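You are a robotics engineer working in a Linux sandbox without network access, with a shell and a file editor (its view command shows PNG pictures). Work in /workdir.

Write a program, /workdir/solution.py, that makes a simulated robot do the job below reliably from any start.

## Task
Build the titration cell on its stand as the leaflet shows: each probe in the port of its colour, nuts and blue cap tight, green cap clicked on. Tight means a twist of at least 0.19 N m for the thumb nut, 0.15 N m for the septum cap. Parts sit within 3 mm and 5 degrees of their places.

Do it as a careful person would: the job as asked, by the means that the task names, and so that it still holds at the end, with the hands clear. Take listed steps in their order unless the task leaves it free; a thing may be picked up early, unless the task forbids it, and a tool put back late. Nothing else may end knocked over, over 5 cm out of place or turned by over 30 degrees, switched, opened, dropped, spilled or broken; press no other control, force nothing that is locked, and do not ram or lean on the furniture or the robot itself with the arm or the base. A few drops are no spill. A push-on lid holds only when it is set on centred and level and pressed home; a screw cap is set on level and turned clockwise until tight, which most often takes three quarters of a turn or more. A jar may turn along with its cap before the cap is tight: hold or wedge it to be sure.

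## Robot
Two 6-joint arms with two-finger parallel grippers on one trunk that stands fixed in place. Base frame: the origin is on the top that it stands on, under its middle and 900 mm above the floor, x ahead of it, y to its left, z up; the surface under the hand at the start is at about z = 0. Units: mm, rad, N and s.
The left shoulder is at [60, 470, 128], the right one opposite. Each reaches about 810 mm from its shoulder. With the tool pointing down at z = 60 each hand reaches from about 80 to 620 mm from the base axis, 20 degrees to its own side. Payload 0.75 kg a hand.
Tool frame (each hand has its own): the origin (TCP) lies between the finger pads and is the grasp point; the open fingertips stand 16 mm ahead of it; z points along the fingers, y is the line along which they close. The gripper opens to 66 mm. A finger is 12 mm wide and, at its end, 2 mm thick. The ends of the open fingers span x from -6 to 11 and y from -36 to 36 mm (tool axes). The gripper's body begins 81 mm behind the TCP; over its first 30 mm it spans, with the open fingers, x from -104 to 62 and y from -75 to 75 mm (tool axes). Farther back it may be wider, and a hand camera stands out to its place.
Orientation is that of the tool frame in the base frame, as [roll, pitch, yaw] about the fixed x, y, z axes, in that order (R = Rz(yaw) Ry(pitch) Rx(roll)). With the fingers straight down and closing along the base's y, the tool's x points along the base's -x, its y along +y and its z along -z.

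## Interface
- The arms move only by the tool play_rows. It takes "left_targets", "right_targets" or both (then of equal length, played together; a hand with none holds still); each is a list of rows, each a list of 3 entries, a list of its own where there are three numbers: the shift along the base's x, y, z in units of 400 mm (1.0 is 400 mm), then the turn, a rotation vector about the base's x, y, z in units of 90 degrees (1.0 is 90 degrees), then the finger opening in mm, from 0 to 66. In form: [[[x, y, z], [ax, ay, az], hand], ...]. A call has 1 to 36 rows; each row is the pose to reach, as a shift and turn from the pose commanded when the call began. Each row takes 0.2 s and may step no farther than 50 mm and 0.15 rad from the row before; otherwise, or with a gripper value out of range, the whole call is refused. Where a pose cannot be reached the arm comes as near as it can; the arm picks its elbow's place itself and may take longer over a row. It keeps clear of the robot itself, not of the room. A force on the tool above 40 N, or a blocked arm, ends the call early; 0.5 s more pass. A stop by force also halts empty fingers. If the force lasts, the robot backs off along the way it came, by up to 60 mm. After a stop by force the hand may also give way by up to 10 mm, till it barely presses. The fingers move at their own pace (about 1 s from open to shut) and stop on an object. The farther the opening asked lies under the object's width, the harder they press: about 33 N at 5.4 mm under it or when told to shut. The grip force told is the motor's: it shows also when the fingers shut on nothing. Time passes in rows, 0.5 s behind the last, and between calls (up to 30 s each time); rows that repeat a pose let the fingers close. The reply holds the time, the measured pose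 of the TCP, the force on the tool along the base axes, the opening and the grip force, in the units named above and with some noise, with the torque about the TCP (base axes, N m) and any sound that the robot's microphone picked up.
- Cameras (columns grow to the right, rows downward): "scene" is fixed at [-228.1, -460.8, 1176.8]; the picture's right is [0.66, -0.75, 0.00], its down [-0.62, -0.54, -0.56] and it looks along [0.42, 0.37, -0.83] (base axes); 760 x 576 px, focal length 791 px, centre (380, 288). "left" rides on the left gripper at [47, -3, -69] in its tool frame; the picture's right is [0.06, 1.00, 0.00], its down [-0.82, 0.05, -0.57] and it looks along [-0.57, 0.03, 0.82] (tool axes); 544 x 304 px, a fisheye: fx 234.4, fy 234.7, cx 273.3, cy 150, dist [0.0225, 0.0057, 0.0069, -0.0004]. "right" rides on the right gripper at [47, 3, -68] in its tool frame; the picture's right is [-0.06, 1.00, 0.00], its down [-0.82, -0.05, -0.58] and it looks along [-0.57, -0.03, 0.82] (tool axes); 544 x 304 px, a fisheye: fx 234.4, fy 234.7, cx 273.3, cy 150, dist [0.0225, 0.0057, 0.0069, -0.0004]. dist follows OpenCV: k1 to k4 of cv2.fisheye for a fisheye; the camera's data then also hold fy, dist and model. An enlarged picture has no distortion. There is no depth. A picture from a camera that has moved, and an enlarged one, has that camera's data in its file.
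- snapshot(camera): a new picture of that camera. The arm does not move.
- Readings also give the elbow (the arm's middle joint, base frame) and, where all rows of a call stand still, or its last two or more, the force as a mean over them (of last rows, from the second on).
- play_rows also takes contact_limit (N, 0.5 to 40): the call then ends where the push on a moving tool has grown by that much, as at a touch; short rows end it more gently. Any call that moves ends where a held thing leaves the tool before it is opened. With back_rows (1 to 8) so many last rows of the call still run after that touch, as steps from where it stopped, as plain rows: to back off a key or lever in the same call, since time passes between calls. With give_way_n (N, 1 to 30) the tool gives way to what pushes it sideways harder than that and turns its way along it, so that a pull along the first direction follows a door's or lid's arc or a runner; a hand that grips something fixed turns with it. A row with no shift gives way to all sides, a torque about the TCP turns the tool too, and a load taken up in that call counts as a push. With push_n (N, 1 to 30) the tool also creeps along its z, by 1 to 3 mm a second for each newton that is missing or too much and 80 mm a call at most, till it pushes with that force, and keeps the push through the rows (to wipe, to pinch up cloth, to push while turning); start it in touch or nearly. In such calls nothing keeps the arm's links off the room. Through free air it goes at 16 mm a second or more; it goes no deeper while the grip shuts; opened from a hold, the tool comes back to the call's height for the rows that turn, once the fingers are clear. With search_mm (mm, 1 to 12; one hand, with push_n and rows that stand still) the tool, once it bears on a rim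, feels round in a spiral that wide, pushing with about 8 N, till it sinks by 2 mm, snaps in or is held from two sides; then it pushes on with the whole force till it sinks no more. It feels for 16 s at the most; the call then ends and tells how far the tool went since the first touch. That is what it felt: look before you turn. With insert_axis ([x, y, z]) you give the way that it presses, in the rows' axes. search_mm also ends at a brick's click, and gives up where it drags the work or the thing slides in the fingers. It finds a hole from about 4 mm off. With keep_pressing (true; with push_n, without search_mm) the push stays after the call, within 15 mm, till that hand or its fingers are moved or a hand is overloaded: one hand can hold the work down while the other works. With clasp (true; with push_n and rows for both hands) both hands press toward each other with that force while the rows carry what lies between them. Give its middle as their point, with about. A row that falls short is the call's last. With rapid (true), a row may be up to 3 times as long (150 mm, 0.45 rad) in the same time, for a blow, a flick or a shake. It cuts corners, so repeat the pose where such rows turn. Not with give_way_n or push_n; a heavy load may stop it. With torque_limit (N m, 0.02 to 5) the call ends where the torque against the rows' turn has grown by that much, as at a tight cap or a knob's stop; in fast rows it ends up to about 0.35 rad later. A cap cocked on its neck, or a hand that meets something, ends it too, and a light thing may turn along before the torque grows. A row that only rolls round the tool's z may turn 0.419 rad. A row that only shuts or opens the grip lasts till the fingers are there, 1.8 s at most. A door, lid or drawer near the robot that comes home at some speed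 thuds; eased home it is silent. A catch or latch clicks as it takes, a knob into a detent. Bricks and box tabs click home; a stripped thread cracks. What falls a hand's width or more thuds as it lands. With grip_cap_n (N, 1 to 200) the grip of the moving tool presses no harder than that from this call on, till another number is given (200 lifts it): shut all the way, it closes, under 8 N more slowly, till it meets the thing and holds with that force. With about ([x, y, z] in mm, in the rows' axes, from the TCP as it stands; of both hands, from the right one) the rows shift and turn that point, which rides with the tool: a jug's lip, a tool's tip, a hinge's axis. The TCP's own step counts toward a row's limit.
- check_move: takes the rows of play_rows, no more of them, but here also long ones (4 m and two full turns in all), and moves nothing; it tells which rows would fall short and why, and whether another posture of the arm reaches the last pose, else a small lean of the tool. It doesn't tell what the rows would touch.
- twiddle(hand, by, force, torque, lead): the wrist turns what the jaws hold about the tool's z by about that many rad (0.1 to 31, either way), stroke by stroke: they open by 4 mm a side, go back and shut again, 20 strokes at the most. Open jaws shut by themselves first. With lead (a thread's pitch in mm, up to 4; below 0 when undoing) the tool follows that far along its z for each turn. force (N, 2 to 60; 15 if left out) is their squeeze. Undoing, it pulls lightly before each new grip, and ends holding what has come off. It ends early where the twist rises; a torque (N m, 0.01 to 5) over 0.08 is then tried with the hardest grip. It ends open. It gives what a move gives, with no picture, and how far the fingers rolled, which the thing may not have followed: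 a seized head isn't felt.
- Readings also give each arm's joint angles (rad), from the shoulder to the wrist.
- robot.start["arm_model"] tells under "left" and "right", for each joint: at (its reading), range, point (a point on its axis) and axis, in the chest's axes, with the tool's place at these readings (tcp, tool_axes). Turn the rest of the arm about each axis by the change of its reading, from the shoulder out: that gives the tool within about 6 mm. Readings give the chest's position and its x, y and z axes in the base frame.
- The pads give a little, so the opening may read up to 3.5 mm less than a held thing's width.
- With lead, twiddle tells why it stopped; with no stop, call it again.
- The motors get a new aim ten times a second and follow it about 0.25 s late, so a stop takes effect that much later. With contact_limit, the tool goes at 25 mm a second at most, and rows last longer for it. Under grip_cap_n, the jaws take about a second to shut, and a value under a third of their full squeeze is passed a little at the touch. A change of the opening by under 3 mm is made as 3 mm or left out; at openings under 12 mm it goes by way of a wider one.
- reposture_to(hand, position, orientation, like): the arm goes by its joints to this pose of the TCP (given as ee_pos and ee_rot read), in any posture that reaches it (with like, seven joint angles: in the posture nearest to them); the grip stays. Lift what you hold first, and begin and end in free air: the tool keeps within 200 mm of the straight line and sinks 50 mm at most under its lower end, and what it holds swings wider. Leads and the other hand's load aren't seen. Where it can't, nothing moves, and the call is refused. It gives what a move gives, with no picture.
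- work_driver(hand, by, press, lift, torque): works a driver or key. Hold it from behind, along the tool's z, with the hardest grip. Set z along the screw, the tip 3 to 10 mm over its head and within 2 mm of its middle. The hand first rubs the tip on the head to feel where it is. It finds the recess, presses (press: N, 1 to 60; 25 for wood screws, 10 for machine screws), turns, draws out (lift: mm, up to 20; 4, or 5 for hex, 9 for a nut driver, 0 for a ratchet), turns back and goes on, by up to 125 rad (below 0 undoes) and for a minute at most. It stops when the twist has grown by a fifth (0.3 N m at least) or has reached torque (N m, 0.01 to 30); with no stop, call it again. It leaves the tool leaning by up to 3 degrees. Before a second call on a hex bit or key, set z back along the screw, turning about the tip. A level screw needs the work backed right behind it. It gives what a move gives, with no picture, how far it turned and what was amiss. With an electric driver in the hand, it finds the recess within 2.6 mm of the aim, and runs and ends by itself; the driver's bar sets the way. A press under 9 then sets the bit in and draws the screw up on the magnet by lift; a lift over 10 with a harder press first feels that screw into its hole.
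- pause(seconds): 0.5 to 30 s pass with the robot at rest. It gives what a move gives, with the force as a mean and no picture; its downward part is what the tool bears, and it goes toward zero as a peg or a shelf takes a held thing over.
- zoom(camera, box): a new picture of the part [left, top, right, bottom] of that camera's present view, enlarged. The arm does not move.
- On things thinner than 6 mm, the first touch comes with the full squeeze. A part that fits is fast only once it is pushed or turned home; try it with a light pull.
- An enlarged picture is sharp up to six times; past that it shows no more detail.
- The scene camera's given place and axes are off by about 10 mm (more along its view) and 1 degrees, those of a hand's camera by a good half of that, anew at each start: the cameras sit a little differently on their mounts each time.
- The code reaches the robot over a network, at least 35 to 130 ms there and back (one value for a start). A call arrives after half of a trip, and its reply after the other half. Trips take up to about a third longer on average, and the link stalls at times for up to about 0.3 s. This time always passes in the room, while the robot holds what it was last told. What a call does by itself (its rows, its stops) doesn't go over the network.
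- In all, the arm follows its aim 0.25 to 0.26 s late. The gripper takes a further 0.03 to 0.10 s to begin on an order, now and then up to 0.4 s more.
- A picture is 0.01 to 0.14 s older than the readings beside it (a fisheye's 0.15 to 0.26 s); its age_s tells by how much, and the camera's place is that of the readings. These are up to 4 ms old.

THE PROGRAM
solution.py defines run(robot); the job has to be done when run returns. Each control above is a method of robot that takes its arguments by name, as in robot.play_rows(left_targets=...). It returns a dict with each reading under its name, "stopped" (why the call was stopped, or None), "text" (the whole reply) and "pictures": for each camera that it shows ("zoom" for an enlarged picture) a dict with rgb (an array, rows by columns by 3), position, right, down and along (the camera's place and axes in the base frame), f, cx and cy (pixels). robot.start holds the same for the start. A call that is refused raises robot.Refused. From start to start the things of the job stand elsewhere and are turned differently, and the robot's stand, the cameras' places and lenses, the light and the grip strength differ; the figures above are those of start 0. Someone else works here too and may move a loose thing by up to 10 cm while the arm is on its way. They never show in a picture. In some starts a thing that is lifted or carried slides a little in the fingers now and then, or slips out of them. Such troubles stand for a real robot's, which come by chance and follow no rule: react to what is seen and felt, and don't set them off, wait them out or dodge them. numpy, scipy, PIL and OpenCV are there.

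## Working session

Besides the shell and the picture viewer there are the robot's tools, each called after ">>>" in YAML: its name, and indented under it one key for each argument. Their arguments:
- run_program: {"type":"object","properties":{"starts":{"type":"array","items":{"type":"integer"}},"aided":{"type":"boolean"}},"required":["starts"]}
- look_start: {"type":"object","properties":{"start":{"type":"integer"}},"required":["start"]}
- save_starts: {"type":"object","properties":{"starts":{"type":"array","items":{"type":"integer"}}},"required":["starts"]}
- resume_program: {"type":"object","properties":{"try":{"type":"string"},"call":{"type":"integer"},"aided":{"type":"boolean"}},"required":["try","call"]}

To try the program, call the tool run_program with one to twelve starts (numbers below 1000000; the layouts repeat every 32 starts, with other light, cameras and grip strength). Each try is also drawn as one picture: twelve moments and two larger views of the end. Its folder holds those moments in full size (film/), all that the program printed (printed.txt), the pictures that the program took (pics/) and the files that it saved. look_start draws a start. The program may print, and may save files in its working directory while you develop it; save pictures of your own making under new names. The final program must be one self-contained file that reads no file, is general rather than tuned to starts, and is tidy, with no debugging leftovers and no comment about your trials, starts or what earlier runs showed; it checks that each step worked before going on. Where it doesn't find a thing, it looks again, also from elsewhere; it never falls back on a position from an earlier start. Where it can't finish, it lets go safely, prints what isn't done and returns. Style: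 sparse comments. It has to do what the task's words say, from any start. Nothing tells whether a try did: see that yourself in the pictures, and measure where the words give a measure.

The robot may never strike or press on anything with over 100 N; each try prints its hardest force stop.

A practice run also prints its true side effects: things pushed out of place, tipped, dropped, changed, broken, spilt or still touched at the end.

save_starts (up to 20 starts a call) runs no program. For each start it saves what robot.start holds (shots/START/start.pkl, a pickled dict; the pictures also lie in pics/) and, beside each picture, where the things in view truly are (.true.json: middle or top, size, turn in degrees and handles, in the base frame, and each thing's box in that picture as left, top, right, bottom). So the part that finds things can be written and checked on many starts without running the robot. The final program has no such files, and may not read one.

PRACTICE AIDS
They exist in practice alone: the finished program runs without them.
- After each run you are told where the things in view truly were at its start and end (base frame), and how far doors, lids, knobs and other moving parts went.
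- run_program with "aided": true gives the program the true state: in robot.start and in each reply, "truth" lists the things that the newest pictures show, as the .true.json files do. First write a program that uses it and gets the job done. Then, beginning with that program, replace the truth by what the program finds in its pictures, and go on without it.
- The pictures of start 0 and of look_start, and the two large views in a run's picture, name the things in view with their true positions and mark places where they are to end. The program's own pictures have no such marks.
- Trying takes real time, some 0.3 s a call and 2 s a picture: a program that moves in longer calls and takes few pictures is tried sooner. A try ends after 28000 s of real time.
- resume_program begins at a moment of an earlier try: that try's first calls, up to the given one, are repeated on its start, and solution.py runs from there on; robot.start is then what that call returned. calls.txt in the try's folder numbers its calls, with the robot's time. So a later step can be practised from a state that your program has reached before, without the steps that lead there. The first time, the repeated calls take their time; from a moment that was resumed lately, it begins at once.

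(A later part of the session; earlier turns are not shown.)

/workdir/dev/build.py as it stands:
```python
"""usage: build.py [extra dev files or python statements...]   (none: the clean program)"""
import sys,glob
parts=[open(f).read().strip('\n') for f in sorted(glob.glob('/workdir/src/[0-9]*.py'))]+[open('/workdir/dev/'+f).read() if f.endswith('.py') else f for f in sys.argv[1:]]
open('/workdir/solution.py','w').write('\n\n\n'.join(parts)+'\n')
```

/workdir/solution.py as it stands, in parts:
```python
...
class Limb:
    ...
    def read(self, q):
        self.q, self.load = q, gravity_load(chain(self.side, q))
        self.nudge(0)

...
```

```bash
cd /workdir; cat src/50_job* src/90_run*
```

```text
# ---------------------------------------------------------------- looking

Sight = namedtuple("Sight", "seen missed")
WIDE = [100, 0, 444, 150]
TILES = [[x, y, x + 380, y + 288] for x, y in ((90, 30), (330, 130), (60, 200), (290, 288))]
# Views of the table from a hand: radius, bearing, height, tilt and roll.
OUTLOOKS = [(280, 10, 315, 0, 40), (450, -5, 340, 30, 0), (320, -35, 315, 0, -70),
            (450, -40, 340, 30, 0), (450, -72, 340, 25, 0), (300, -70, 315, 0, 70)]
PARKED = 240, 60, 315


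def outlook(side, radius, bearing, z, tilt=0, roll=0):
    return posture(side, radius, bearing * DEG * SIDES[side], z, tilt * DEG, roll * DEG * SIDES[side])


def box_of(thing, T=None, grow=0.0):
    corners = thing.shape.corners
    return carry(thing.T if T is None else T, list(product(*zip(corners.min(0) - grow, corners.max(0) + grow))))


def cells_around(place):
    return np.array([(place[0] + x, place[1] + y, 0) for x in (-45, 45) for y in (-45, 45)])


class Lookout:
    """Takes pictures and moves the arms through free air."""

    def __init__(self, robot):
        self.robot, self.world = robot, World()
        self.arms = {side: Arm(robot, limb) for side, limb in self.world.limbs.items()}
        self.lenses, self.chance = robot.start["pictures"], np.random.default_rng(0)

    def look(self, source, box=None):
        """Takes a picture and tells which known things it shows, or fails to show, in their places."""
        world = self.world
        if box is None:
            world.take_in(source, self.robot.snapshot(camera=source)["pictures"][source])
        else:
            world.take_in(source, self.robot.zoom(camera=source, box=box)["pictures"]["zoom"])
        if source in self.arms and not self.arms[source].held:
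            world.see_fingers()
        matches = world.track_all().items()
        return Sight({thing for thing, match in matches if match.seen},
                     {thing for thing, match in matches if match.missed})

    def look_at(self, source, *points):
        lens, scene = self.lenses[source], source == "scene"
        points = carry(inv((self.world.scene if scene else self.world.limbs[source].mount).T), np.vstack(points))
        angle = np.arccos(unit(points)[:, 2:])
        uv = unit(points[:, :2]) * (np.tan(angle) if scene else angle) * lens["f"] + (lens["cx"], lens["cy"])
        bounds = np.array([(0, 0), (760, 576)] if scene else [(80, 0), (464, 220)])
        half = np.clip(np.ptp(uv, axis=0) / 2 + 8, 50, np.ptp(bounds, axis=0) / 2)
        middle = np.clip((uv.min(0) + uv.max(0)) / 2, bounds[0] + half, bounds[1] - half)
        return self.look(source, [int(v) for v in (*(middle - half), *(middle + half))])

    def travel(self, arm, goal, opening=None):
        """Goes to a posture, once the other arm is out of the way."""
        for other in self.arms.values():
            if other is not arm:
                self.park(other)
        self.go(arm, goal, opening or arm.opening)

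    def go(self, arm, goal, opening):
        arm.withdraw()
        other = next(other.limb for other in self.arms.values() if other is not arm)
        room, load = Room(self.world, arm.side, {arm.held: None}, other.bodies() + [(finger_shapes(66), other.T)]), None
        if arm.held:
            load = with_margin(carry(arm.held.local, arm.held.shape.surface(8)))
        way = room.route(arm.limb.angles, goal, max(opening, arm.limb.width), load)
        arm.opening = opening
        arm.go(*way)

    def park(self, arm):
        goal = outlook(arm.side, *PARKED)
        if joint_travel(arm.limb.angles, goal) > 100:
            self.go(arm, goal, arm.opening)

    def survey(self):
        """Finds all things and, from seeing them with each hand, the errors of the arms."""
        world = self.world
        for side, arm in self.arms.items():
            arm.shift(EZ * (315 - arm.limb.T[2, 3]), step=30)
            arm.go(outlook(side, 280, -20, 315), outlook(side, *PARKED))
        for box in [None] + TILES:
            self.look("scene", box)
            if box is None:
                world.find_leaflet()
            world.discover_all()
        for side, arm in self.arms.items():
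            for view in OUTLOOKS:
                arm.go(outlook(side, *view))
                self.look(side, WIDE)
                world.discover_all()
            arm.go(outlook(side, *PARKED))
        self.look("scene")
        world.leaflet_score -= .1
        world.find_leaflet()
        world.discover_all()
        views = self.views(TABLE.mean(0))
        while not all(thing.known for thing in world.things) and next(views, None):
            world.discover_all()

    def check_table(self):
        """Notices things that someone has moved."""
        for thing in self.look("scene").missed:
            if thing.parent is GROUND and thing not in self.look_at("scene", box_of(thing, grow=110)).seen:
                self.world.discover(thing, cells_around(thing.middle))

    def views(self, place):
        """Takes one picture after another, first of the surroundings of a place and then of all."""
        yield self.look_at("scene", place + circle(170, 0, n=8))
        for side in sorted(SIDES, key=lambda side: reach(side, place)):
            arm = self.arms[side]
            goals = [outlook(side, *view + self.chance.uniform(-1, 1, 5) * (20, 4, 15, 6, 50)) for view in OUTLOOKS]
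            for goal in sorted(filter(arm.limb.allows, goals), key=lambda q: norm(chain(side, q)[-1, :3, 3] - place)):
                with suppress(Trouble):
                    self.travel(arm, goal)
                    yield self.look(side, WIDE)
            self.park(arm)
            for box in TILES:
                yield self.look("scene", box)

    def find(self, thing):
        """Searches for a thing that is not where it was."""
        self.world.declare(thing, False)
        for _ in self.views(thing.middle):
            if self.world.recover(thing) or thing.kind not in SLOTS and self.world.discover(thing):
                return
        raise Trouble(f"the {thing.kind} cannot be found")

    def sight(self, arm, thing):
        """Looks at a thing with the hand's camera; it, or what it stands on, may have been moved meanwhile."""
        tips = carry(arm.limb.tool.T, [(0, y * (arm.limb.width / 2 + 14), z) for y in (-1, 1) for z in (TIP, -10)])
        for grow in (8, 25, 40):
            sight = self.look_at(arm.side, box_of(thing, grow=grow), tips)
            if thing in sight.seen or thing.kind == "glass" and thing.fitted:
                return
            suspect = thing if self.world.marker(thing.base) in sight.seen else thing.base
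            suspect.unsettle()
        self.find(suspect)
        raise Trouble(f"the {thing.kind} was not where it had been")

    def locate_stand(self, arm):
        """Measures anew where the stand is, with the scene camera and a hand's."""
        stand = self.world["stand"]
        marker = self.world.marker(stand)
        for _ in range(3):
            sights = [self.look_at(source, box_of(stand, grow=30)) for source in ("scene", arm.side)]
            if any(marker in sight.seen for sight in sights):
                return
            stand.unsettle()
        self.find(stand)


# ---------------------------------------------------------------- handling parts

class Hands(Lookout):
    def settle(self, arm, part, goal, within, any_yaw=False):
        """Steers part, a pose in the tool frame, till it is sideways within so many mm of the goal."""
        for _ in range(4):
            arm.steer(part, goal, any_yaw=any_yaw)
            miss = pose_miss(arm.limb.tool.T @ part, goal)
            if norm(miss[3:5]) < within and abs(miss[5]) < 1.6:
                return
        if norm(miss[3:]) > 8:
            raise Trouble("the hand does not get to its place")

    def approach(self, arm, thing, plan):
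        """Brings the open fingers round a thing."""
        def above():
            room = room_for(self.world, arm.side, thing, thing.parent)
            return room.some_stance([thing.T @ grip], hold.opening, hold.lift).above

        hold, grip = plan.hold, plan.grip
        self.travel(arm, above(), hold.opening)
        self.sight(arm, thing)
        if joint_travel(arm.limb.angles, above()) > 45:
            raise Trouble(f"the {thing.kind} was not where it had been")
        arm.exit = EZ, (thing.T @ grip)[:3, 3] + EZ * hold.lift
        hover = min(thing.shape.height - hold.tips, 24) + 9
        arm.steer(inv(grip), pose(EZ * hover) @ thing.T, any_yaw=False, step=14)
        self.sight(arm, thing)
        self.settle(arm, inv(grip), thing.T, 1.0)

    def pick(self, arm, thing, plan):
        self.approach(arm, thing, plan)
        if not arm.pinch(plan.hold):
            thing.unsettle()
            raise Trouble(f"the fingers missed the {thing.kind}")
        if thing.parent is GROUND:
            thing.origin = thing.T
        thing.attach(arm.limb.tool)
        if plan.hold.leans[1:]:
            thing.loosen(spread(4, 12 * (thing.shape.turn > 0), 2, 1))
        thing.loosen(spread(2.5, 2, 1, 1) if plan.hold.wall else spread(1, 3 * (thing.shape.turn > 0), .8, .5))
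        arm.held, arm.held_width = thing, arm.limb.width

    def watch(self, arm, seat, source):
        """Measures where the held part sits in the fingers and where its seat is."""
        thing, base = arm.held, seat.parent.base
        thing.loosen(spread(.3, .2, .2, .2))
        for grow in (0, 12, 24):
            grow += 20 * (source == "scene")
            sight = self.look_at(source, box_of(thing, grow=grow + 6), box_of(thing, seat.T, grow + 22))
            astray = base and self.world.marker(base) in sight.missed
            if not astray and (source == "scene" or thing not in sight.missed):
                return
            (base if astray else thing).unsettle()
        if astray:
            self.locate_stand(arm)

    def insert(self, arm, seat, hold):
        """Carries the held part to its seat and gets it past the mouth."""
        def goal(height):
            return pose(EZ * height) @ seat.parent.T @ local

        def lower(*heights, **more):
            arm.steer(thing.local, *map(goal, heights), any_yaw=any_yaw, **more)

        def entered():
            note("entered", seat.offset(thing)[2])
            return not seat.mouth or thing.snapped or seat.offset(thing)[2] < seat.inside

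        thing = arm.held
        any_yaw, options = not (seat.keyed or seat.in_glass), seat.options(inv(thing.local))
        arm.withdraw()
        self.check_table()
        for _ in range(3):
            stance = room_for(self.world, arm.side, thing, seat.parent).some_stance(
                [seat.parent.T @ local @ inv(thing.local) for local in options], hold.width + hold.release, seat.column)
            local, before = options[stance.index], seat.T[:3, 3]
            self.travel(arm, stance.above)
            self.watch(arm, seat, arm.side)
            if norm(seat.T[:3, 3] - before) < 12 and norm((thing.T - seat.T)[:2, 3]) < 20:
                break
        if seat.parent is not GROUND:
            thing.haunts[seat.parent] = local
        arm.exit = EZ, arm.limb.tool.T[:3, 3]
        if seat.column > seat.mouth + 50:
            lower(seat.column - 5, max(seat.mouth + 28, 85 * seat.in_glass), step=16)
            self.watch(arm, seat, arm.side)
        for _ in range(3):
            lower(seat.mouth + 9)
            self.watch(arm, seat, "scene")
            self.watch(arm, seat, arm.side)
            self.settle(arm, thing.local, goal(seat.mouth + 3.5), .6, any_yaw)
            with suppress(Stopped):
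                lower(max(seat.mouth - 7, -1), step=4, touch=True)
            if entered():
                return
            arm.press(arm.limb.angles, seat.push)
            if entered():
                return
            arm.feel_for_hole(8)
            if entered():
                return
            arm.shift(EZ * 10)
            thing.loosen(spread(2, 1 - any_yaw, 1, 1))
            seat.parent.base.loosen(spread(0, .5, 1, 0))
        raise Trouble(f"the {thing.kind} does not go in")

    def place(self, arm, seat, hold):
        """Sets the held part into its seat, presses it home and lets go of it."""
        thing = arm.held
        if not seat.guides(thing):
            self.insert(arm, seat, hold)
        if seat.offset(thing)[2] > seat.slack + 1:
            with suppress(Stopped):
                arm.shift(-EZ * seat.offset(thing)[2], step=5, touch=True, contact_limit=20)
        start = arm.limb.angles
        for newtons in (seat.push, 32) if thing.kind == "green cap" else (seat.push,):
            if newtons and not thing.snapped:
                arm.press(start, newtons)
        height = seat.offset(thing)[2]
        note("seated", height)
        arm.relax()
        arm.held = None
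        thing.attach(seat.parent)
        arm.set_opening(hold.width + hold.release)
        if seat.parent is GROUND:
            thing.reset(GROUND, pose((*thing.T[:2, 3], seat.T[2, 3]), EZ * yaw_of(thing.T)),
                        spread(.5, 4 * (thing.shape.turn > 0), 2, .5))
        else:
            high = height / 2 * (height > seat.slack)
            thing.reset(seat.parent, pose((*seat.local[:2, 3], seat.local[2, 3] + high), EZ * yaw_of(thing.local)),
                        spread(.8, thing.shape.turn > 0, .7 + seat.in_glass, 1 + high))

    def inspect(self, arm, thing):
        """Looks how a part sits that has been let go. Glass hardly shows, nor does what lies in it."""
        arm.withdraw()
        for _ in range(3):
            sights = [self.look_at(source, box_of(thing, grow=30)) for source in (arm.side, "scene")]
            note("ended", [(thing in s.seen, thing in s.missed) for s in sights], log(inv(self.seat.local) @ thing.local) * (57, 57, 57, 1, 1, 1))
            if any(thing in sight.seen for sight in sights) or thing.kind in ("glass", "cross"):
                return
            thing.loosen(spread(2, 0, 1.5, 4))
        if all(thing in sight.missed for sight in sights):
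            self.find(thing)

    def put_away(self, arm, hold):
        """Sets the held part down in its slot of the rack, or on a free spot of the table."""
        thing, rack = arm.held, self.world["rack"]
        if thing.kind in SLOTS:
            slot = SLOTS[thing.kind]
            seats = [Seat(thing.kind, rack, pose(slot), RACK_TOP - slot[2], hold.lift)] * 2
        else:
            spots = sorted(free_spots(self.world, thing, []),
                           key=lambda spot: max(reach(arm.side, spot[0]), 450) - 2 * min(spot[1], 70))
            seats = [Seat(thing.kind, GROUND, T, column=hold.lift, push=0)
                     for T in [thing.origin] + [pose(place) for place, _ in spots[:300:10]]]
        for seat in seats:
            if arm.held:
                with suppress(Trouble):
                    self.place(arm, seat, hold)

    def transfer(self, thing, seat, plan):
        """Takes a thing to a seat; if that fails, it is put away again."""
        arm = self.arms[plan.side]
        try:
            self.pick(arm, thing, plan)
            self.place(arm, seat, plan.hold)
        except (Trouble, self.robot.Refused) as trouble:
            note("trouble", trouble)
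            if arm.held:
                self.put_away(arm, plan.hold)
            raise
        if thing.fitted and not seat.thread:
            self.inspect(arm, thing)

    def turn(self, thing, thread, turns, easy=0.0):
        """Screws a nut or cap down by so many turns or till it is tight. Returns whether it is."""
        if not thing.fitted:
            raise Trouble(f"the {thing.kind} has come off")
        plan = plan_turn(self.world, thing)
        arm = self.arms[plan.side]
        if arm.exit is None or norm(pose_miss(arm.limb.tool.T, thing.T @ plan.grip)[3:]) > 2.5 \
                or angle_between(arm.limb.tool.T[:3, 2], -thing.T[:3, 2]) > 2 * DEG:
            self.approach(arm, thing, plan)
        try:
            went, tight = arm.screw(plan.hold, thread, turns * 2 * np.pi, easy * 2 * np.pi)
        except Trouble:
            arm.set_opening(plan.hold.opening)
            arm.withdraw()
            raise
        note("turned", went / 2 / np.pi, tight)
        thing.local = thing.local @ pose(-EZ * thread.pitch * went / (2 * np.pi))
        thing.loosen(spread(0, 0, 0, .8))
        thing.base.loosen(spread(0, 3, 2, 0))
        arm.withdraw()
        self.locate_stand(arm)
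        return tight

    def pull(self, drag):
        """Draws the stand over the table by one of its rods."""
        def foot():
            return pose(carry(stand.T, drag.rod))

        stand = self.world["stand"]
        shift, plan = plan_pull(self.world, drag.rod, drag.shift) or (None, None)
        if not plan:
            raise Trouble("there is no room to pull the stand")
        arm, before = self.arms[plan.side], foot()
        stance = Room(self.world, arm.side).some_stance([foot() @ plan.grip], ROD.opening, ROD.lift, slant=True)
        self.travel(arm, stance.above, ROD.opening)
        self.locate_stand(arm)
        if norm(foot() - before) > 12:
            raise Trouble("the stand was not where it had been")
        arm.exit = -arm.limb.tool.T[:3, 2], arm.limb.tool.T[:3, 3]
        arm.steer(np.eye(4), backed(foot() @ plan.grip, 25, True), any_yaw=False)
        self.look_at(arm.side, box_of(stand))
        self.settle(arm, np.eye(4), foot() @ plan.grip, 1.5)
        if not arm.pinch(ROD):
            raise Trouble("the fingers missed the rod")
        start = arm.limb.tool.T[:3, 3]
        with suppress(Stopped):
            arm.steer(np.eye(4), pulled(arm.side, foot(), shift) @ plan.grip, any_yaw=False, step=6, touch=True)
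        shift = (arm.limb.tool.T[:3, 3] - start) * (1, 1, 0)
        stand.reset(GROUND, trail(stand.T, drag.rod, shift, 200), spread(.15, 12, 14, .2))
        arm.relax()
        arm.set_opening(ROD.opening)
        arm.exit = -arm.limb.tool.T[:3, 2], backed(arm.limb.tool.T, ROD.lift, True)[:3, 3]
        arm.withdraw()
        self.locate_stand(arm)


# ---------------------------------------------------------------- the job

class Job(Hands):
    def __init__(self, robot):
        super().__init__(robot)
        self.seats = seats(self.world)
        self.todo = list(self.seats)

    def persist(self, step, tries):
        """Repeats a step till it tells that it is done."""
        reason = "a step has failed again and again"
        for _ in range(tries):
            try:
                if step():
                    return
            except (Trouble, self.robot.Refused) as trouble:
                note("trouble", trouble)
                reason = trouble
                if any(arm.held for arm in self.arms.values()):
                    break
        raise Trouble(reason)

    def need(self, *things):
        for thing in things:
            if not thing.known:
                self.find(thing)

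    def arrange(self, upright):
        """Brings the stand to where the arms can work on it."""
        def step():
            self.need(stand, world["rack"])
            drag = plan_drag(world, [world[kind] for kind in SLOTS], upright)
            if not drag:
                return True
            note("DRAG", drag.rod, drag.shift, [t.kind for t in drag.blocking], stand.T[:3, 3], yaw_of(stand.T) / DEG)
            for thing in drag.blocking:
                move = plan_relay(world, thing, drag.swept[0][:3, 3], avoid=[(stand.shape, T) for T in drag.swept])
                if not move:
                    raise Trouble(f"the {thing.kind} cannot be cleared out of the stand's way")
                self.transfer(thing, *move)
            self.pull(drag)

        world, stand = self.world, self.world["stand"]
        self.persist(step, 10)

    def fit(self, seat):
        """Brings a part to its seat and takes it again, twice at most, if it does not sit right.
        A nut or cap is screwed down, short of tight."""
        def step():
            self.need(seat.parent.base, thing.base, thing)
            if not thing.fitted:
                stop, plan = plan_move(self.world, thing, seat, plans)
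                plans.append(plan)
                self.transfer(thing, stop, plan)
            elif not seat.has(thing):
                hold = plans[-1].hold
                retakes.append(plans[-1]._replace(hold=replace(hold, spare=hold.release + 1)))
                self.transfer(thing, seat, retakes[-1])
            if seat.thread and seat.has(thing):
                self.turn(thing, seat.thread, seat.thread.turns - .6, seat.thread.turns - 1.2)
            nearly = thing.fitted and seat.offset(thing)[2] < seat.slack + 2 and thing.kind != "green cap"
            return seat.has(thing) or nearly and len(retakes) > 1

        thing = min((t for t in self.world.things if t.kind == seat.kind and not t.fitted),
                    key=lambda t: (not t.known, norm(t.middle - seat.T[:3, 3])))
        plans, retakes = [], []
        self.persist(step, 10)
        return thing

    def fasten(self, last, thread):
        """Tightens all of a kind in turn, once the last is on, so that the head stays level."""
        others = [thing for thing in self.world.things if thing.kind == last.kind and thing is not last]
        if all(thing.fitted for thing in others):
            for thing in [last] + others + [last] * bool(others):
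                self.persist(lambda: self.turn(thing, thread, 2.5), 5)

    def build(self):
        self.survey()
        self.arrange(upright=True)
        self.work()

    def work(self):
        while self.todo:
            waiting = [seat for seat in self.todo if seat.kind in SLOTS]
            seat = self.todo[0]
            if seat in waiting:
                if len(waiting) == len(SLOTS):
                    self.arrange(upright=False)
                seat = plan_order(self.world, waiting)[0]
            thing = self.fit(seat)
            if seat.thread:
                self.fasten(thing, seat.thread)
            self.todo.remove(seat)

    def finish(self):
        """Takes the hands away, has a last look at the cell, and returns the seats that are not filled well."""
        for arm in self.arms.values():
            with suppress(Trouble, self.robot.Refused):
                if arm.held:
                    arm.set_opening(arm.limb.width + 8)
                self.park(arm)
        if self.world["stand"].known:
            self.look_at("scene", box_of(self.world["stand"], grow=70))
        return [seat for seat in self.seats if seat in self.todo
                or not any(seat.has(thing) for thing in self.world.things if thing.kind == seat.kind)]
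def run(robot):
    job = Job(robot)
    try:
        job.build()
    except (Trouble, robot.Refused) as trouble:
        print("Stopped:", trouble)
    left = job.finish()
    print("Not done: " + ", ".join(seat.kind for seat in left) if left else "The cell is built.")
```

```bash
cd /workdir; python dev/build.py log.py "D.skip=1"; python -c "import ast;ast.parse(open('solution.py').read())"
```

```text
(no output)
```

>>> run_program:
  starts: [16,8,2,14,17,19]
  aided: true

```text
start 16: the program ran to its end; ended at 1195 s after 694 calls; force stops 0; side effects: none; picture: runs/018_start16/film.png
truly, at the start (base frame, mm): cell stirrer stand middle [255.0, 161.0, 77.0], turned 11.0 degrees; centring ring middle [438.0, 244.0, 8.0], turned 121.0 degrees; glass titration cell middle [70.0, 235.0, 41.0], turned -102.0 degrees; stirring cross middle [293.0, -264.0, 6.0], turned 160.0 degrees; seal ring middle [232.0, 458.0, 6.0], turned -85.0 degrees; cell head middle [447.0, 546.0, 16.0], turned -36.0 degrees; rubber septum middle [487.0, 138.0, 7.0], turned -157.0 degrees; drying tube middle [379.0, -62.0, 101.0], turned -91.0 degrees; platinum electrode middle [377.0, -162.0, 67.0], turned -91.0 degrees; dosing tip middle [378.0, -112.0, 63.0], turned -91.0 degrees; drain tube middle [380.0, -12.0, 63.0], turned -91.0 degrees; thumb nut middle [490.0, 87.0, 9.0], turned 165.0 degrees; thumb nut middle [507.0, -48.0, 9.0], turned -34.0 degrees; thumb nut middle [234.0, 7.0, 13.0], turned -136.0 degrees; septum cap middle [211.0, -106.0, 15.0], turned 63.0 degrees; vent cap middle [200.0, -58.0, 14.0], turned -177.0 degrees
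truly, at the end (base frame, mm): cell stirrer stand middle [256.0, 164.0, 77.0], turned 12.0 degrees; centring ring middle [257.0, 163.0, 46.0], turned 79.0 degrees; glass titration cell middle [258.0, 163.0, 79.0], turned -42.0 degrees; stirring cross middle [256.0, 164.0, 48.0], turned -106.0 degrees; seal ring middle [257.0, 162.0, 119.0], turned -150.0 degrees; cell head middle [253.0, 176.0, 141.0], turned 12.0 degrees; rubber septum middle [255.0, 164.0, 157.0], turned -160.0 degrees; drying tube middle [231.0, 180.0, 166.0], turned -92.0 degrees; platinum electrode middle [271.0, 190.0, 132.0], turned 174.0 degrees; dosing tip middle [239.0, 139.0, 128.0], turned -48.0 degrees; drain tube middle [281.0, 148.0, 128.0], turned -89.0 degrees; thumb nut middle [207.0, 119.0, 148.0], turned -102.0 degrees; thumb nut middle [319.0, 144.0, 147.0], turned -164.0 degrees; thumb nut middle [242.0, 228.0, 148.0], turned -30.0 degrees; septum cap middle [256.0, 164.0, 156.0], turned 81.0 degrees; vent cap middle [231.0, 180.0, 207.0], turned -148.0 degrees
The cell is built.
calls 694 cpu 47 real 2376

start 8: the program ran to its end; ended at 1314 s after 747 calls; force stops 0; side effects: none; picture: runs/018_start8/film.png
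truly, at the start (base frame, mm): cell stirrer stand middle [180.0, 132.0, 77.0], turned 87.0 degrees; centring ring middle [466.0, 238.0, 8.0], turned -153.0 degrees; glass titration cell middle [275.0, 350.0, 41.0], turned -100.0 degrees; stirring cross middle [355.0, 181.0, 6.0], turned -124.0 degrees; seal ring middle [219.0, 502.0, 6.0], turned 140.0 degrees; cell head middle [444.0, 431.0, 16.0], turned -50.0 degrees; rubber septum middle [281.0, 256.0, 7.0], turned -135.0 degrees; drying tube middle [420.0, -70.0, 101.0], turned -90.0 degrees; platinum electrode middle [420.0, -170.0, 67.0], turned -90.0 degrees; dosing tip middle [420.0, -120.0, 63.0], turned -90.0 degrees; drain tube middle [420.0, -20.0, 63.0], turned -90.0 degrees; thumb nut middle [284.0, -9.0, 13.0], turned -112.0 degrees; thumb nut middle [184.0, -71.0, 9.0], turned -78.0 degrees; thumb nut middle [251.0, -263.0, 9.0], turned -109.0 degrees; septum cap middle [499.0, 60.0, 11.0], turned -3.0 degrees; vent cap middle [540.0, -72.0, 10.0], turned 133.0 degrees
truly, at the end (base frame, mm): cell stirrer stand middle [217.0, 138.0, 77.0], turned 67.0 degrees; centring ring middle [216.0, 139.0, 46.0], turned -135.0 degrees; glass titration cell middle [216.0, 140.0, 79.0], turned -133.0 degrees; stirring cross middle [216.0, 140.0, 48.0], turned -172.0 degrees; seal ring middle [215.0, 142.0, 119.0], turned 116.0 degrees; cell head middle [205.0, 143.0, 141.0], turned 67.0 degrees; rubber septum middle [217.0, 139.0, 157.0], turned 126.0 degrees; drying tube middle [189.0, 127.0, 166.0], turned -98.0 degrees; platinum electrode middle [205.0, 166.0, 132.0], turned -124.0 degrees; dosing tip middle [228.0, 111.0, 128.0], turned -69.0 degrees; drain tube middle [245.0, 150.0, 128.0], turned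 -160.0 degrees; thumb nut middle [156.0, 164.0, 148.0], turned -20.0 degrees; thumb nut middle [225.0, 73.0, 148.0], turned 67.0 degrees; thumb nut middle [269.0, 178.0, 147.0], turned -20.0 degrees; septum cap middle [217.0, 139.0, 156.0], turned -39.0 degrees; vent cap middle [189.0, 127.0, 207.0], turned 159.0 degrees
The cell is built.
calls 747 cpu 49 real 2514

start 2: the program ran to its end; ended at 1235 s after 687 calls; force stops 0; side effects: none; picture: runs/018_start2/film.png
truly, at the start (base frame, mm): cell stirrer stand middle [263.0, 71.0, 77.0], turned -101.0 degrees; centring ring middle [406.0, 256.0, 8.0], turned -82.0 degrees; glass titration cell middle [117.0, 260.0, 41.0], turned -178.0 degrees; stirring cross middle [480.0, -227.0, 6.0], turned -135.0 degrees; seal ring middle [252.0, 351.0, 6.0], turned -123.0 degrees; cell head middle [437.0, 438.0, 16.0], turned 10.0 degrees; rubber septum middle [191.0, -193.0, 7.0], turned 87.0 degrees; drying tube middle [420.0, -170.0, 101.0], turned -90.0 degrees; platinum electrode middle [420.0, -270.0, 67.0], turned -90.0 degrees; dosing tip middle [420.0, -220.0, 63.0], turned -90.0 degrees; drain tube middle [420.0, -120.0, 63.0], turned -90.0 degrees; thumb nut middle [492.0, -7.0, 9.0], turned -108.0 degrees; thumb nut middle [263.0, -347.0, 9.0], turned 21.0 degrees; thumb nut middle [173.0, -67.0, 9.0], turned 134.0 degrees; septum cap middle [494.0, 59.0, 11.0], turned 76.0 degrees; vent cap middle [316.0, -79.0, 14.0], turned 53.0 degrees
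truly, at the end (base frame, mm): cell stirrer stand middle [263.0, 73.0, 77.0], turned -100.0 degrees; centring ring middle [264.0, 73.0, 46.0], turned -117.0 degrees; glass titration cell middle [265.0, 73.0, 79.0], turned -146.0 degrees; seal ring middle [264.0, 73.0, 119.0], turned -161.0 degrees; cell head middle [276.0, 70.0, 141.0], turned -100.0 degrees; rubber septum middle [264.0, 72.0, 157.0], turned 107.0 degrees; drying tube middle [288.0, 89.0, 166.0], turned -69.0 degrees; platinum electrode middle [281.0, 47.0, 132.0], turned -37.0 degrees; dosing tip middle [246.0, 96.0, 128.0], turned -19.0 degrees; drain tube middle [240.0, 55.0, 128.0], turned -69.0 degrees; thumb nut middle [329.0, 62.0, 148.0], turned -31.0 degrees; thumb nut middle [221.0, 22.0, 147.0], turned -154.0 degrees; thumb nut middle [240.0, 134.0, 148.0], turned -150.0 degrees; septum cap middle [264.0, 72.0, 157.0], turned 35.0 degrees; vent cap middle [288.0, 89.0, 207.0], turned 26.0 degrees
The cell is built.
calls 687 cpu 43 real 2307

start 14: the program ran to its end; ended at 1367 s after 802 calls; force stops 0; side effects: none; picture: runs/018_start14/film.png
truly, at the start (base frame, mm): cell stirrer stand middle [321.0, 176.0, 77.0], turned -68.0 degrees; centring ring middle [437.0, 347.0, 8.0], turned -90.0 degrees; glass titration cell middle [101.0, 228.0, 41.0], turned 155.0 degrees; stirring cross middle [505.0, -5.0, 6.0], turned -17.0 degrees; seal ring middle [251.0, 469.0, 6.0], turned 71.0 degrees; cell head middle [425.0, 501.0, 16.0], turned -101.0 degrees; rubber septum middle [507.0, -217.0, 7.0], turned -33.0 degrees; drying tube middle [420.0, -70.0, 101.0], turned -90.0 degrees; platinum electrode middle [420.0, -170.0, 67.0], turned -90.0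 degrees; dosing tip middle [420.0, -120.0, 63.0], turned -90.0 degrees; drain tube middle [420.0, -20.0, 63.0], turned -90.0 degrees; thumb nut middle [460.0, 76.0, 9.0], turned -7.0 degrees; thumb nut middle [410.0, 41.0, 9.0], turned 175.0 degrees; thumb nut middle [195.0, -128.0, 9.0], turned 3.0 degrees; septum cap middle [174.0, 7.0, 11.0], turned 161.0 degrees; vent cap middle [403.0, -263.0, 10.0], turned -137.0 degrees
truly, at the end (base frame, mm): cell stirrer stand middle [318.0, 179.0, 77.0], turned -69.0 degrees; centring ring middle [319.0, 178.0, 46.0], turned -92.0 degrees; glass titration cell middle [320.0, 178.0, 79.0], turned -172.0 degrees; stirring cross middle [319.0, 174.0, 48.0], turned -3.0 degrees; seal ring middle [319.0, 178.0, 119.0], turned 15.0 degrees; cell head middle [331.0, 183.0, 141.0], turned -69.0 degrees; rubber septum middle [319.0, 179.0, 157.0], turned 117.0 degrees; drying tube middle [331.0, 206.0, 166.0], turned -69.0 degrees; platinum electrode middle [346.0, 166.0, 132.0], turned -126.0 degrees; dosing tip middle [292.0, 191.0, 128.0], turned -89.0 degrees; drain tube middle [307.0, 151.0, 128.0], turned -131.0 degrees; thumb nut middle [380.0, 202.0, 148.0], turned 88.0 degrees; thumb nut middle [267.0, 221.0, 148.0], turned -73.0 degrees; thumb nut middle [308.0, 114.0, 147.0], turned -152.0 degrees; septum cap middle [319.0, 179.0, 156.0], turned -178.0 degrees; vent cap middle [331.0, 205.0, 207.0], turned -68.0 degrees
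Not done: cross
calls 802 cpu 47 real 2499

start 17: the program ran to its end; ended at 350 s after 217 calls; force stops 0; side effects: none; picture: runs/018_start17/film.png
truly, at the start (base frame, mm): cell stirrer stand middle [646.0, 14.0, 77.0], turned 2.0 degrees; centring ring middle [390.0, -155.0, 8.0], turned -38.0 degrees; glass titration cell middle [724.0, -181.0, 41.0], turned 43.0 degrees; stirring cross middle [397.0, -1.0, 6.0], turned 56.0 degrees; seal ring middle [692.0, -381.0, 6.0], turned -107.0 degrees; cell head middle [406.0, -414.0, 16.0], turned -41.0 degrees; rubber septum middle [534.0, 336.0, 11.0], turned 38.0 degrees; drying tube middle [430.0, 220.0, 101.0], turned 90.0 degrees; platinum electrode middle [430.0, 320.0, 67.0], turned 90.0 degrees; dosing tip middle [430.0, 270.0, 63.0], turned 90.0 degrees; drain tube middle [430.0, 170.0, 63.0], turned 90.0 degrees; thumb nut middle [221.0, 225.0, 9.0], turned 45.0 degrees; thumb nut middle [459.0, -11.0, 9.0], turned -65.0 degrees; thumb nut middle [511.0, 125.0, 13.0], turned -103.0 degrees; septum cap middle [568.0, 473.0, 11.0], turned -162.0 degrees; vent cap middle [315.0, 326.0, 10.0], turned -88.0 degrees
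truly, at the end (base frame, mm): cell stirrer stand middle [458.0, -142.0, 77.0], turned 1.0 degrees; centring ring middle [561.0, -481.0, 8.0], turned -93.0 degrees; glass titration cell middle [724.0, -181.0, 41.0], turned 43.0 degrees; stirring cross middle [397.0, -1.0, 6.0], turned 56.0 degrees; seal ring middle [692.0, -381.0, 6.0], turned -107.0 degrees; cell head middle [406.0, -414.0, 16.0], turned -41.0 degrees; rubber septum middle [534.0, 336.0, 11.0], turned 38.0 degrees; drying tube middle [430.0, 220.0, 101.0], turned 90.0 degrees; platinum electrode middle [430.0, 320.0, 67.0], turned 90.0 degrees; dosing tip middle [430.0, 270.0, 63.0], turned 90.0 degrees; drain tube middle [430.0, 170.0, 63.0], turned 90.0 degrees; thumb nut middle [221.0, 225.0, 9.0], turned 45.0 degrees; thumb nut middle [546.0, -354.0, 9.0], turned -97.0 degrees; thumb nut middle [511.0, 125.0, 13.0], turned -103.0 degrees; septum cap middle [568.0, 473.0, 11.0], turned -162.0 degrees; vent cap middle [315.0, 326.0, 10.0], turned -88.0 degrees
Stopped: a step has failed again and again
Not done: centring ring, glass, cross, seal ring, head, nut, nut, nut, septum, blue cap, drain tube, dosing tip, electrode, drying tube, green cap
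calls 217 cpu 57 real 490

start 19: the program ran to its end; ended at 286 s after 172 calls; force stops 0; side effects: none; picture: runs/018_start19/film.png
truly, at the start (base frame, mm): cell stirrer stand middle [201.0, -23.0, 77.0], turned -108.0 degrees; centring ring middle [438.0, 129.0, 8.0], turned 100.0 degrees; glass titration cell middle [183.0, 157.0, 41.0], turned 68.0 degrees; stirring cross middle [506.0, -256.0, 6.0], turned -8.0 degrees; seal ring middle [171.0, 338.0, 6.0], turned 25.0 degrees; cell head middle [353.0, 340.0, 16.0], turned -80.0 degrees; rubber septum middle [384.0, -208.0, 11.0], turned 117.0 degrees; drying tube middle [428.0, -254.0, 101.0], turned -88.0 degrees; platinum electrode middle [431.0, -354.0, 67.0], turned -88.0 degrees; dosing tip middle [429.0, -304.0, 63.0], turned -88.0 degrees; drain tube middle [426.0, -204.0, 63.0], turned -88.0 degrees; thumb nut middle [566.0, -423.0, 9.0], turned 23.0 degrees; thumb nut middle [107.0, -166.0, 9.0], turned -65.0 degrees; thumb nut middle [442.0, -160.0, 13.0], turned 90.0 degrees; septum cap middle [328.0, -410.0, 14.0], turned 134.0 degrees; vent cap middle [55.0, -293.0, 10.0], turned -63.0 degrees
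truly, at the end (base frame, mm): cell stirrer stand middle [201.0, -23.0, 77.0], turned -108.0 degrees; centring ring middle [438.0, 129.0, 8.0], turned 100.0 degrees; glass titration cell middle [183.0, 157.0, 41.0], turned 68.0 degrees; stirring cross middle [506.0, -256.0, 6.0], turned -8.0 degrees; seal ring middle [171.0, 338.0, 6.0], turned 25.0 degrees; cell head middle [353.0, 340.0, 16.0], turned -80.0 degrees; rubber septum middle [384.0, -208.0, 11.0], turned 117.0 degrees; drying tube middle [428.0, -254.0, 101.0], turned -88.0 degrees; platinum electrode middle [431.0, -354.0, 67.0], turned -88.0 degrees; dosing tip middle [429.0, -304.0, 63.0], turned -88.0 degrees; drain tube middle [426.0, -204.0, 63.0], turned -88.0 degrees; thumb nut middle [566.0, -423.0, 9.0], turned 23.0 degrees; thumb nut middle [107.0, -166.0, 9.0], turned -65.0 degrees; thumb nut middle [442.0, -160.0, 13.0], turned 90.0 degrees; septum cap middle [328.0, -410.0, 14.0], turned 134.0 degrees; vent cap middle [55.0, -293.0, 10.0], turned -63.0 degrees
Stopped: a step has failed again and again
Not done: centring ring, glass, cross, seal ring, head, nut, nut, nut, septum, blue cap, drain tube, dosing tip, electrode, drying tube, green cap
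calls 172 cpu 49 real 385
```

```bash
cd /workdir; chmod +x dev/sm.sh; dev/sm.sh 018_start16 018_start8 018_start2 018_start14 018_start17 018_start19
```

```text
== 018_start16: The cell is built. calls 694 cpu 47 real 2376 
; 40 centring ring l12 e0 s-0.7 <++ t0.3 a0.7 z-0.8>; 64 glass l12 e10 s-0.6 <+. t0.6 a1.0 z-0.3>; 91 cross r0 e3 s2.8; 116 cross l6 e1 s1.0 <-+ t0.8 a1.7 z-0.7>; 145 seal ring l0 e1 s-0.9 <++ t0.2 a1.0 z-0.7>; 166 head l0 e21 s-1.4 <++ t0.1 a0.4 z-1.2>; 188 nut l0 e1 s-1.1; 207 nut l0 T5.40 F; 245 nut l12 e1 s-1.6; 266 nut l0 T5.40 F; 304 nut l33 e6 e5 e-2 s-1.8; 328 nut l0 T5.40 F; 380 nut l0 T1.04 T; 407 nut l0 T0.32 T; 430 nut l0 T0.41 T; 460 nut l0 T0.04 T; 477 septum l0 e4 e4 s3.5 <+. t0.2 a0.4 z-0.1>; 500 blue cap l12 e6 s2.6; 519 blue cap l0 T1.40 F; 539 blue cap l0 T0.65 T; 557 drain tube l24 e59 s12.8 <+. t0.4 a0.2 z1.6>; 579 dosing tip r40 e59 s0.9 <+. t0.1 a0.2 z0.8>; 607 drying tube l24 e6 s0.6 <+. t0.2 a0.3 z0.4>; 635 electrode l52 e59 s-0.7 <.. t0.0 a0.0 z0.0>; 669 green cap l12 e2 HEARD:snap s-0.2 <+. t0.1 a0.2 z0.2>
== 018_start8: The cell is built. calls 747 cpu 49 real 2514 
[39 DRAG [ 57.16 -33. 0. ] [60. 0. 0.] ['cross'] [183.93 131.6 0.39] 87.42]; 39 cross l0 e-1 s-1.2 [76 DRAG [ 57.16 -33. 0. ] [30. 0. 0.] [] [212.08 138.06 0.81] 72.41]; 89 centring ring l12 e-0 s-1.1 <++ t0.1 a0.4 z-0.7>; 112 glass l0 e11 s-0.2 <++ t0.1 a0.5 z-0.5>; 136 cross l6 e0 s0.1 <+- t0.2 a2.7 z-0.4>; 158 cross l6 s-0.4 <+- t0.1 a4.5 z-0.6>; 169 cross l6 e0 s0.2 <+- t0.1 a1.9 z-0.4>; 195 seal ring l0 e1 s-1.1 <++ t0.1 a0.5 z-0.9>; 217 head l0 e22 s-0.7 <++ t0.0 a0.3 z-0.8>; 241 nut l0 e1 s-1.4 T5.40 F; 294 nut l12 e1 s-1.8; 313 nut l0 T5.40 F; 351 nut r45 e6 e2 s-0.9; 377 nut l0 T5.40 F; 419 nut l0 T1.11 T; 447 nut l0 T0.36 T; 478 nut l0 T0.37 T; 511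 nut l0 T0.02 T; 526 septum l0 e1 s0.7 <++ t0.3 a0.5 z0.0>; 547 blue cap l12 e6 s3.9; 566 blue cap l0 T1.40 F; 585 blue cap l0 T0.64 T; 601 electrode r45 e55 s-0.1 <+- t0.5 a0.2 z-0.4>; 631 drain tube l24 e60 s-0.0 <++ t0.2 a0.2 z0.0>; 659 dosing tip r33 e59 s12.8 <++ t0.9 a0.4 z1.8>; 687 drying tube l33 e6 s0.5 <++ t0.2 a0.2 z0.1>; 717 green cap r33 e1 HEARD:snap s-1.4 <+. t0.7 a0.1 z-0.1>
== 018_start2: The cell is built. calls 687 cpu 43 real 2307 
; 38 centring ring l12 e-1 s-0.8 <++ t0.1 a0.7 z-0.5>; 62 glass l0 e10 s0.4 <-+ t0.3 a0.9 z0.0>; 88 cross r33 e-1 s-0.7; 111 cross l6 e1 s0.5 <-+ t0.4 a1.0 z-0.3>; 138 seal ring l0 e2 s0.5 <++ t0.0 a0.5 z-0.6>; 161 head l0 e23 s14.3 <++ t0.2 a0.7 z-0.9>; 185 nut l24 e1 s-1.4; 206 nut l0 T5.40 F; 244 nut r33 e7 e2 s-1.0; 269 nut l0 T5.40 F; 312 nut r0 e2 s0.1 T5.40 F; 368 nut r0 T1.11 T; 393 nut l0 T0.24 T; 424 nut l0 T0.42 T; 458 nut l0 T0.01 T; 473 septum r24 e0 s-0.3 <++ t0.3 a0.4 z-0.3>; 498 blue cap l12 e7 s4.2; 522 blue cap l0 T1.40 F; 541 blue cap l0 T0.64 T; 558 electrode r24 e59 s-0.6 <++ t0.2 a0.3 z-0.1>; 588 dosing tip r33 e57 s-0.3 <+- t0.2 a0.2 z0.1>; 612 drying tube r33 e4 s0.4 <+. t0.4 a0.3 z0.2>; 633 drain tube r24 e59 s0.1 <++ t0.0 a0.2 z0.2>; 659 green cap l24 e3 HEARD:snap s-0.9 <++ t0.2 a0.3 z0.2>
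== 018_start14: Not done: cross calls 802 cpu 47 real 2499 
; 40 centring ring l12 e-0 s-0.5 <+. t0.1 a0.6 z-0.6>; 69 glass l0 e11 s0.0 <++ t0.5 a0.9 z-0.3>; 94 cross l44* e2 s2.2; 117 cross l6 e3 s2.8 <++ t0.3 a3.5 z-1.1>; 146 cross l6 s-0.9 <-. t0.0 a0.0 z0.0>; 162 seal ring l0 e2 s-0.6 <++ t0.2 a0.4 z-0.7>; 184 head l0 e19 s13.0 <++ t0.1 a1.0 z13.5>; 208 head l0 s-0.8 <++ t0.2 a0.7 z-0.7>; 223 nut l0 e0 s-1.2 T5.40 F; 278 nut l12 e2 s-0.8; 297 nut l0 T5.40 F; 336 nut l24 e1 s-0.6; 354 nut l0 T5.39 F; 392 nut l0 T1.05 T; 420 nut l0 T0.43 T; 458 nut l0 T0.39 T; 491 nut l0 T0.27 T; 512 septum r33 e2 s2.4; 537 septum l24 e2 s-0.1 <+. t0.4 a0.4 z-0.4>; 567 blue cap l12 e5 s1.3; 587 blue cap l0 T1.40 F; 607 blue cap l0 T0.67 T; 624 drain tube l24 e57 s0.5 <++ t0.0 a0.5 z0.2>; 651 electrode r64 e58 s1.0 <.- t0.0 a0.0 z0.0>; 685 drying tube l33 e6 s0.5 <+. t0.2 a0.2 z0.3>; 716 dosing tip l45 e60 s0.4 <+- t0.2 a0.2 z0.4>; 744 green cap r0 e2 s-1.9; 772 green cap l12 e2 HEARD:snap s-2.5 <+. t0.3 a0.2 z0.3>
== 018_start17: Stopped: a step has failed again and again Not done: centring ring, glass, cross, seal ring, head, nut, nut, nut, septum, blue cap, drain tube, dosing tip, electrode, drying tube, green cap calls 217 cpu 57 real 490 
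[39 DRAG [-57.16 -33. 0. ] [-210. -225. 0.] ['centring ring', 'nut'] [645.82 15.68 0.47] 2.94]; 39 centring ring r0 e1 s0.7; 60 nut r24 e1 s0.5 [95 DRAG [-57.16 -33. 0. ] [-150. -135. 0.] [] [575.83 -44.07 0.73] 5.87] [108 DRAG [-57.16 -33. 0. ] [-135. -120. 0.] [] [561.15 -56.13 0.88] 6.38] [121 DRAG [-57.16 -33. 0. ] [-105. -90. 0.] [] [529.02 -84.39 0.97] 4.81] [136 DRAG [-57.16 -33. 0. ] [-105. -75. 0.] [] [519.79 -92.08 1.04] 5.12] [149 DRAG [-57.16 -33. 0. ] [-90. -60. 0.] [] [ 504.37 -104.46 1.09] 4.30] [162 DRAG [-57.16 -33. 0. ] [-75. -60. 0.] [] [ 493.33 -113.63 1.18] 3.11] [175 DRAG [-57.16 -33. 0. ] [-75. -45. 0.] [] [ 485.19 -119.65 1.24] 2.99] [188 DRAG [-57.16 -33. 0. ] [-60. -45. 0.] [] [ 478.09 -124.7 1.27] 2.59] [201 DRAG [-57.16 -33. 0. ] [-60. -30. 0.] [] [ 466.86 -133.93 1.37] 2.09]
== 018_start19: Stopped: a step has failed again and again Not done: centring ring, glass, cross, seal ring, head, nut, nut, nut, septum, blue cap, drain tube, dosing tip, electrode, drying tube, green cap calls 172 cpu 49 real 385 
[38 DRAG [ 0. 66. 0.] [ 30. -15. 0.] [] [198.83 -25.43 0.49] -107.18] [52 DRAG [ 0. 66. 0.] [ 30. -15. 0.] [] [198.91 -25.78 0.63] -107.19] [65 DRAG [ 0. 66. 0.] [ 30. -15. 0.] [] [199.32 -26.12 0.72] -107.40] [78 DRAG [ 0. 66. 0.] [ 30. -15. 0.] [] [199.26 -26.02 0.78] -107.41] [91 DRAG [ 0. 66. 0.] [ 30. -15. 0.] [] [199.31 -26.05 0.81] -107.38] [104 DRAG [ 0. 66. 0.] [ 30. -15. 0.] [] [199.32 -26. 0.86] -107.41] [117 DRAG [ 0. 66. 0.] [ 30. -15. 0.] [] [199.33 -25.98 0.89] -107.41] [130 DRAG [ 0. 66. 0.] [ 30. -15. 0.] [] [199.26 -25.93 0.93] -107.39] [143 DRAG [ 0. 66. 0.] [ 30. -15. 0.] [] [199.31 -25.95 0.95] -107.42] [156 DRAG [ 0. 66. 0.] [ 30. -15. 0.] [] [199.26 -25.94 0.99] -107.40]
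```

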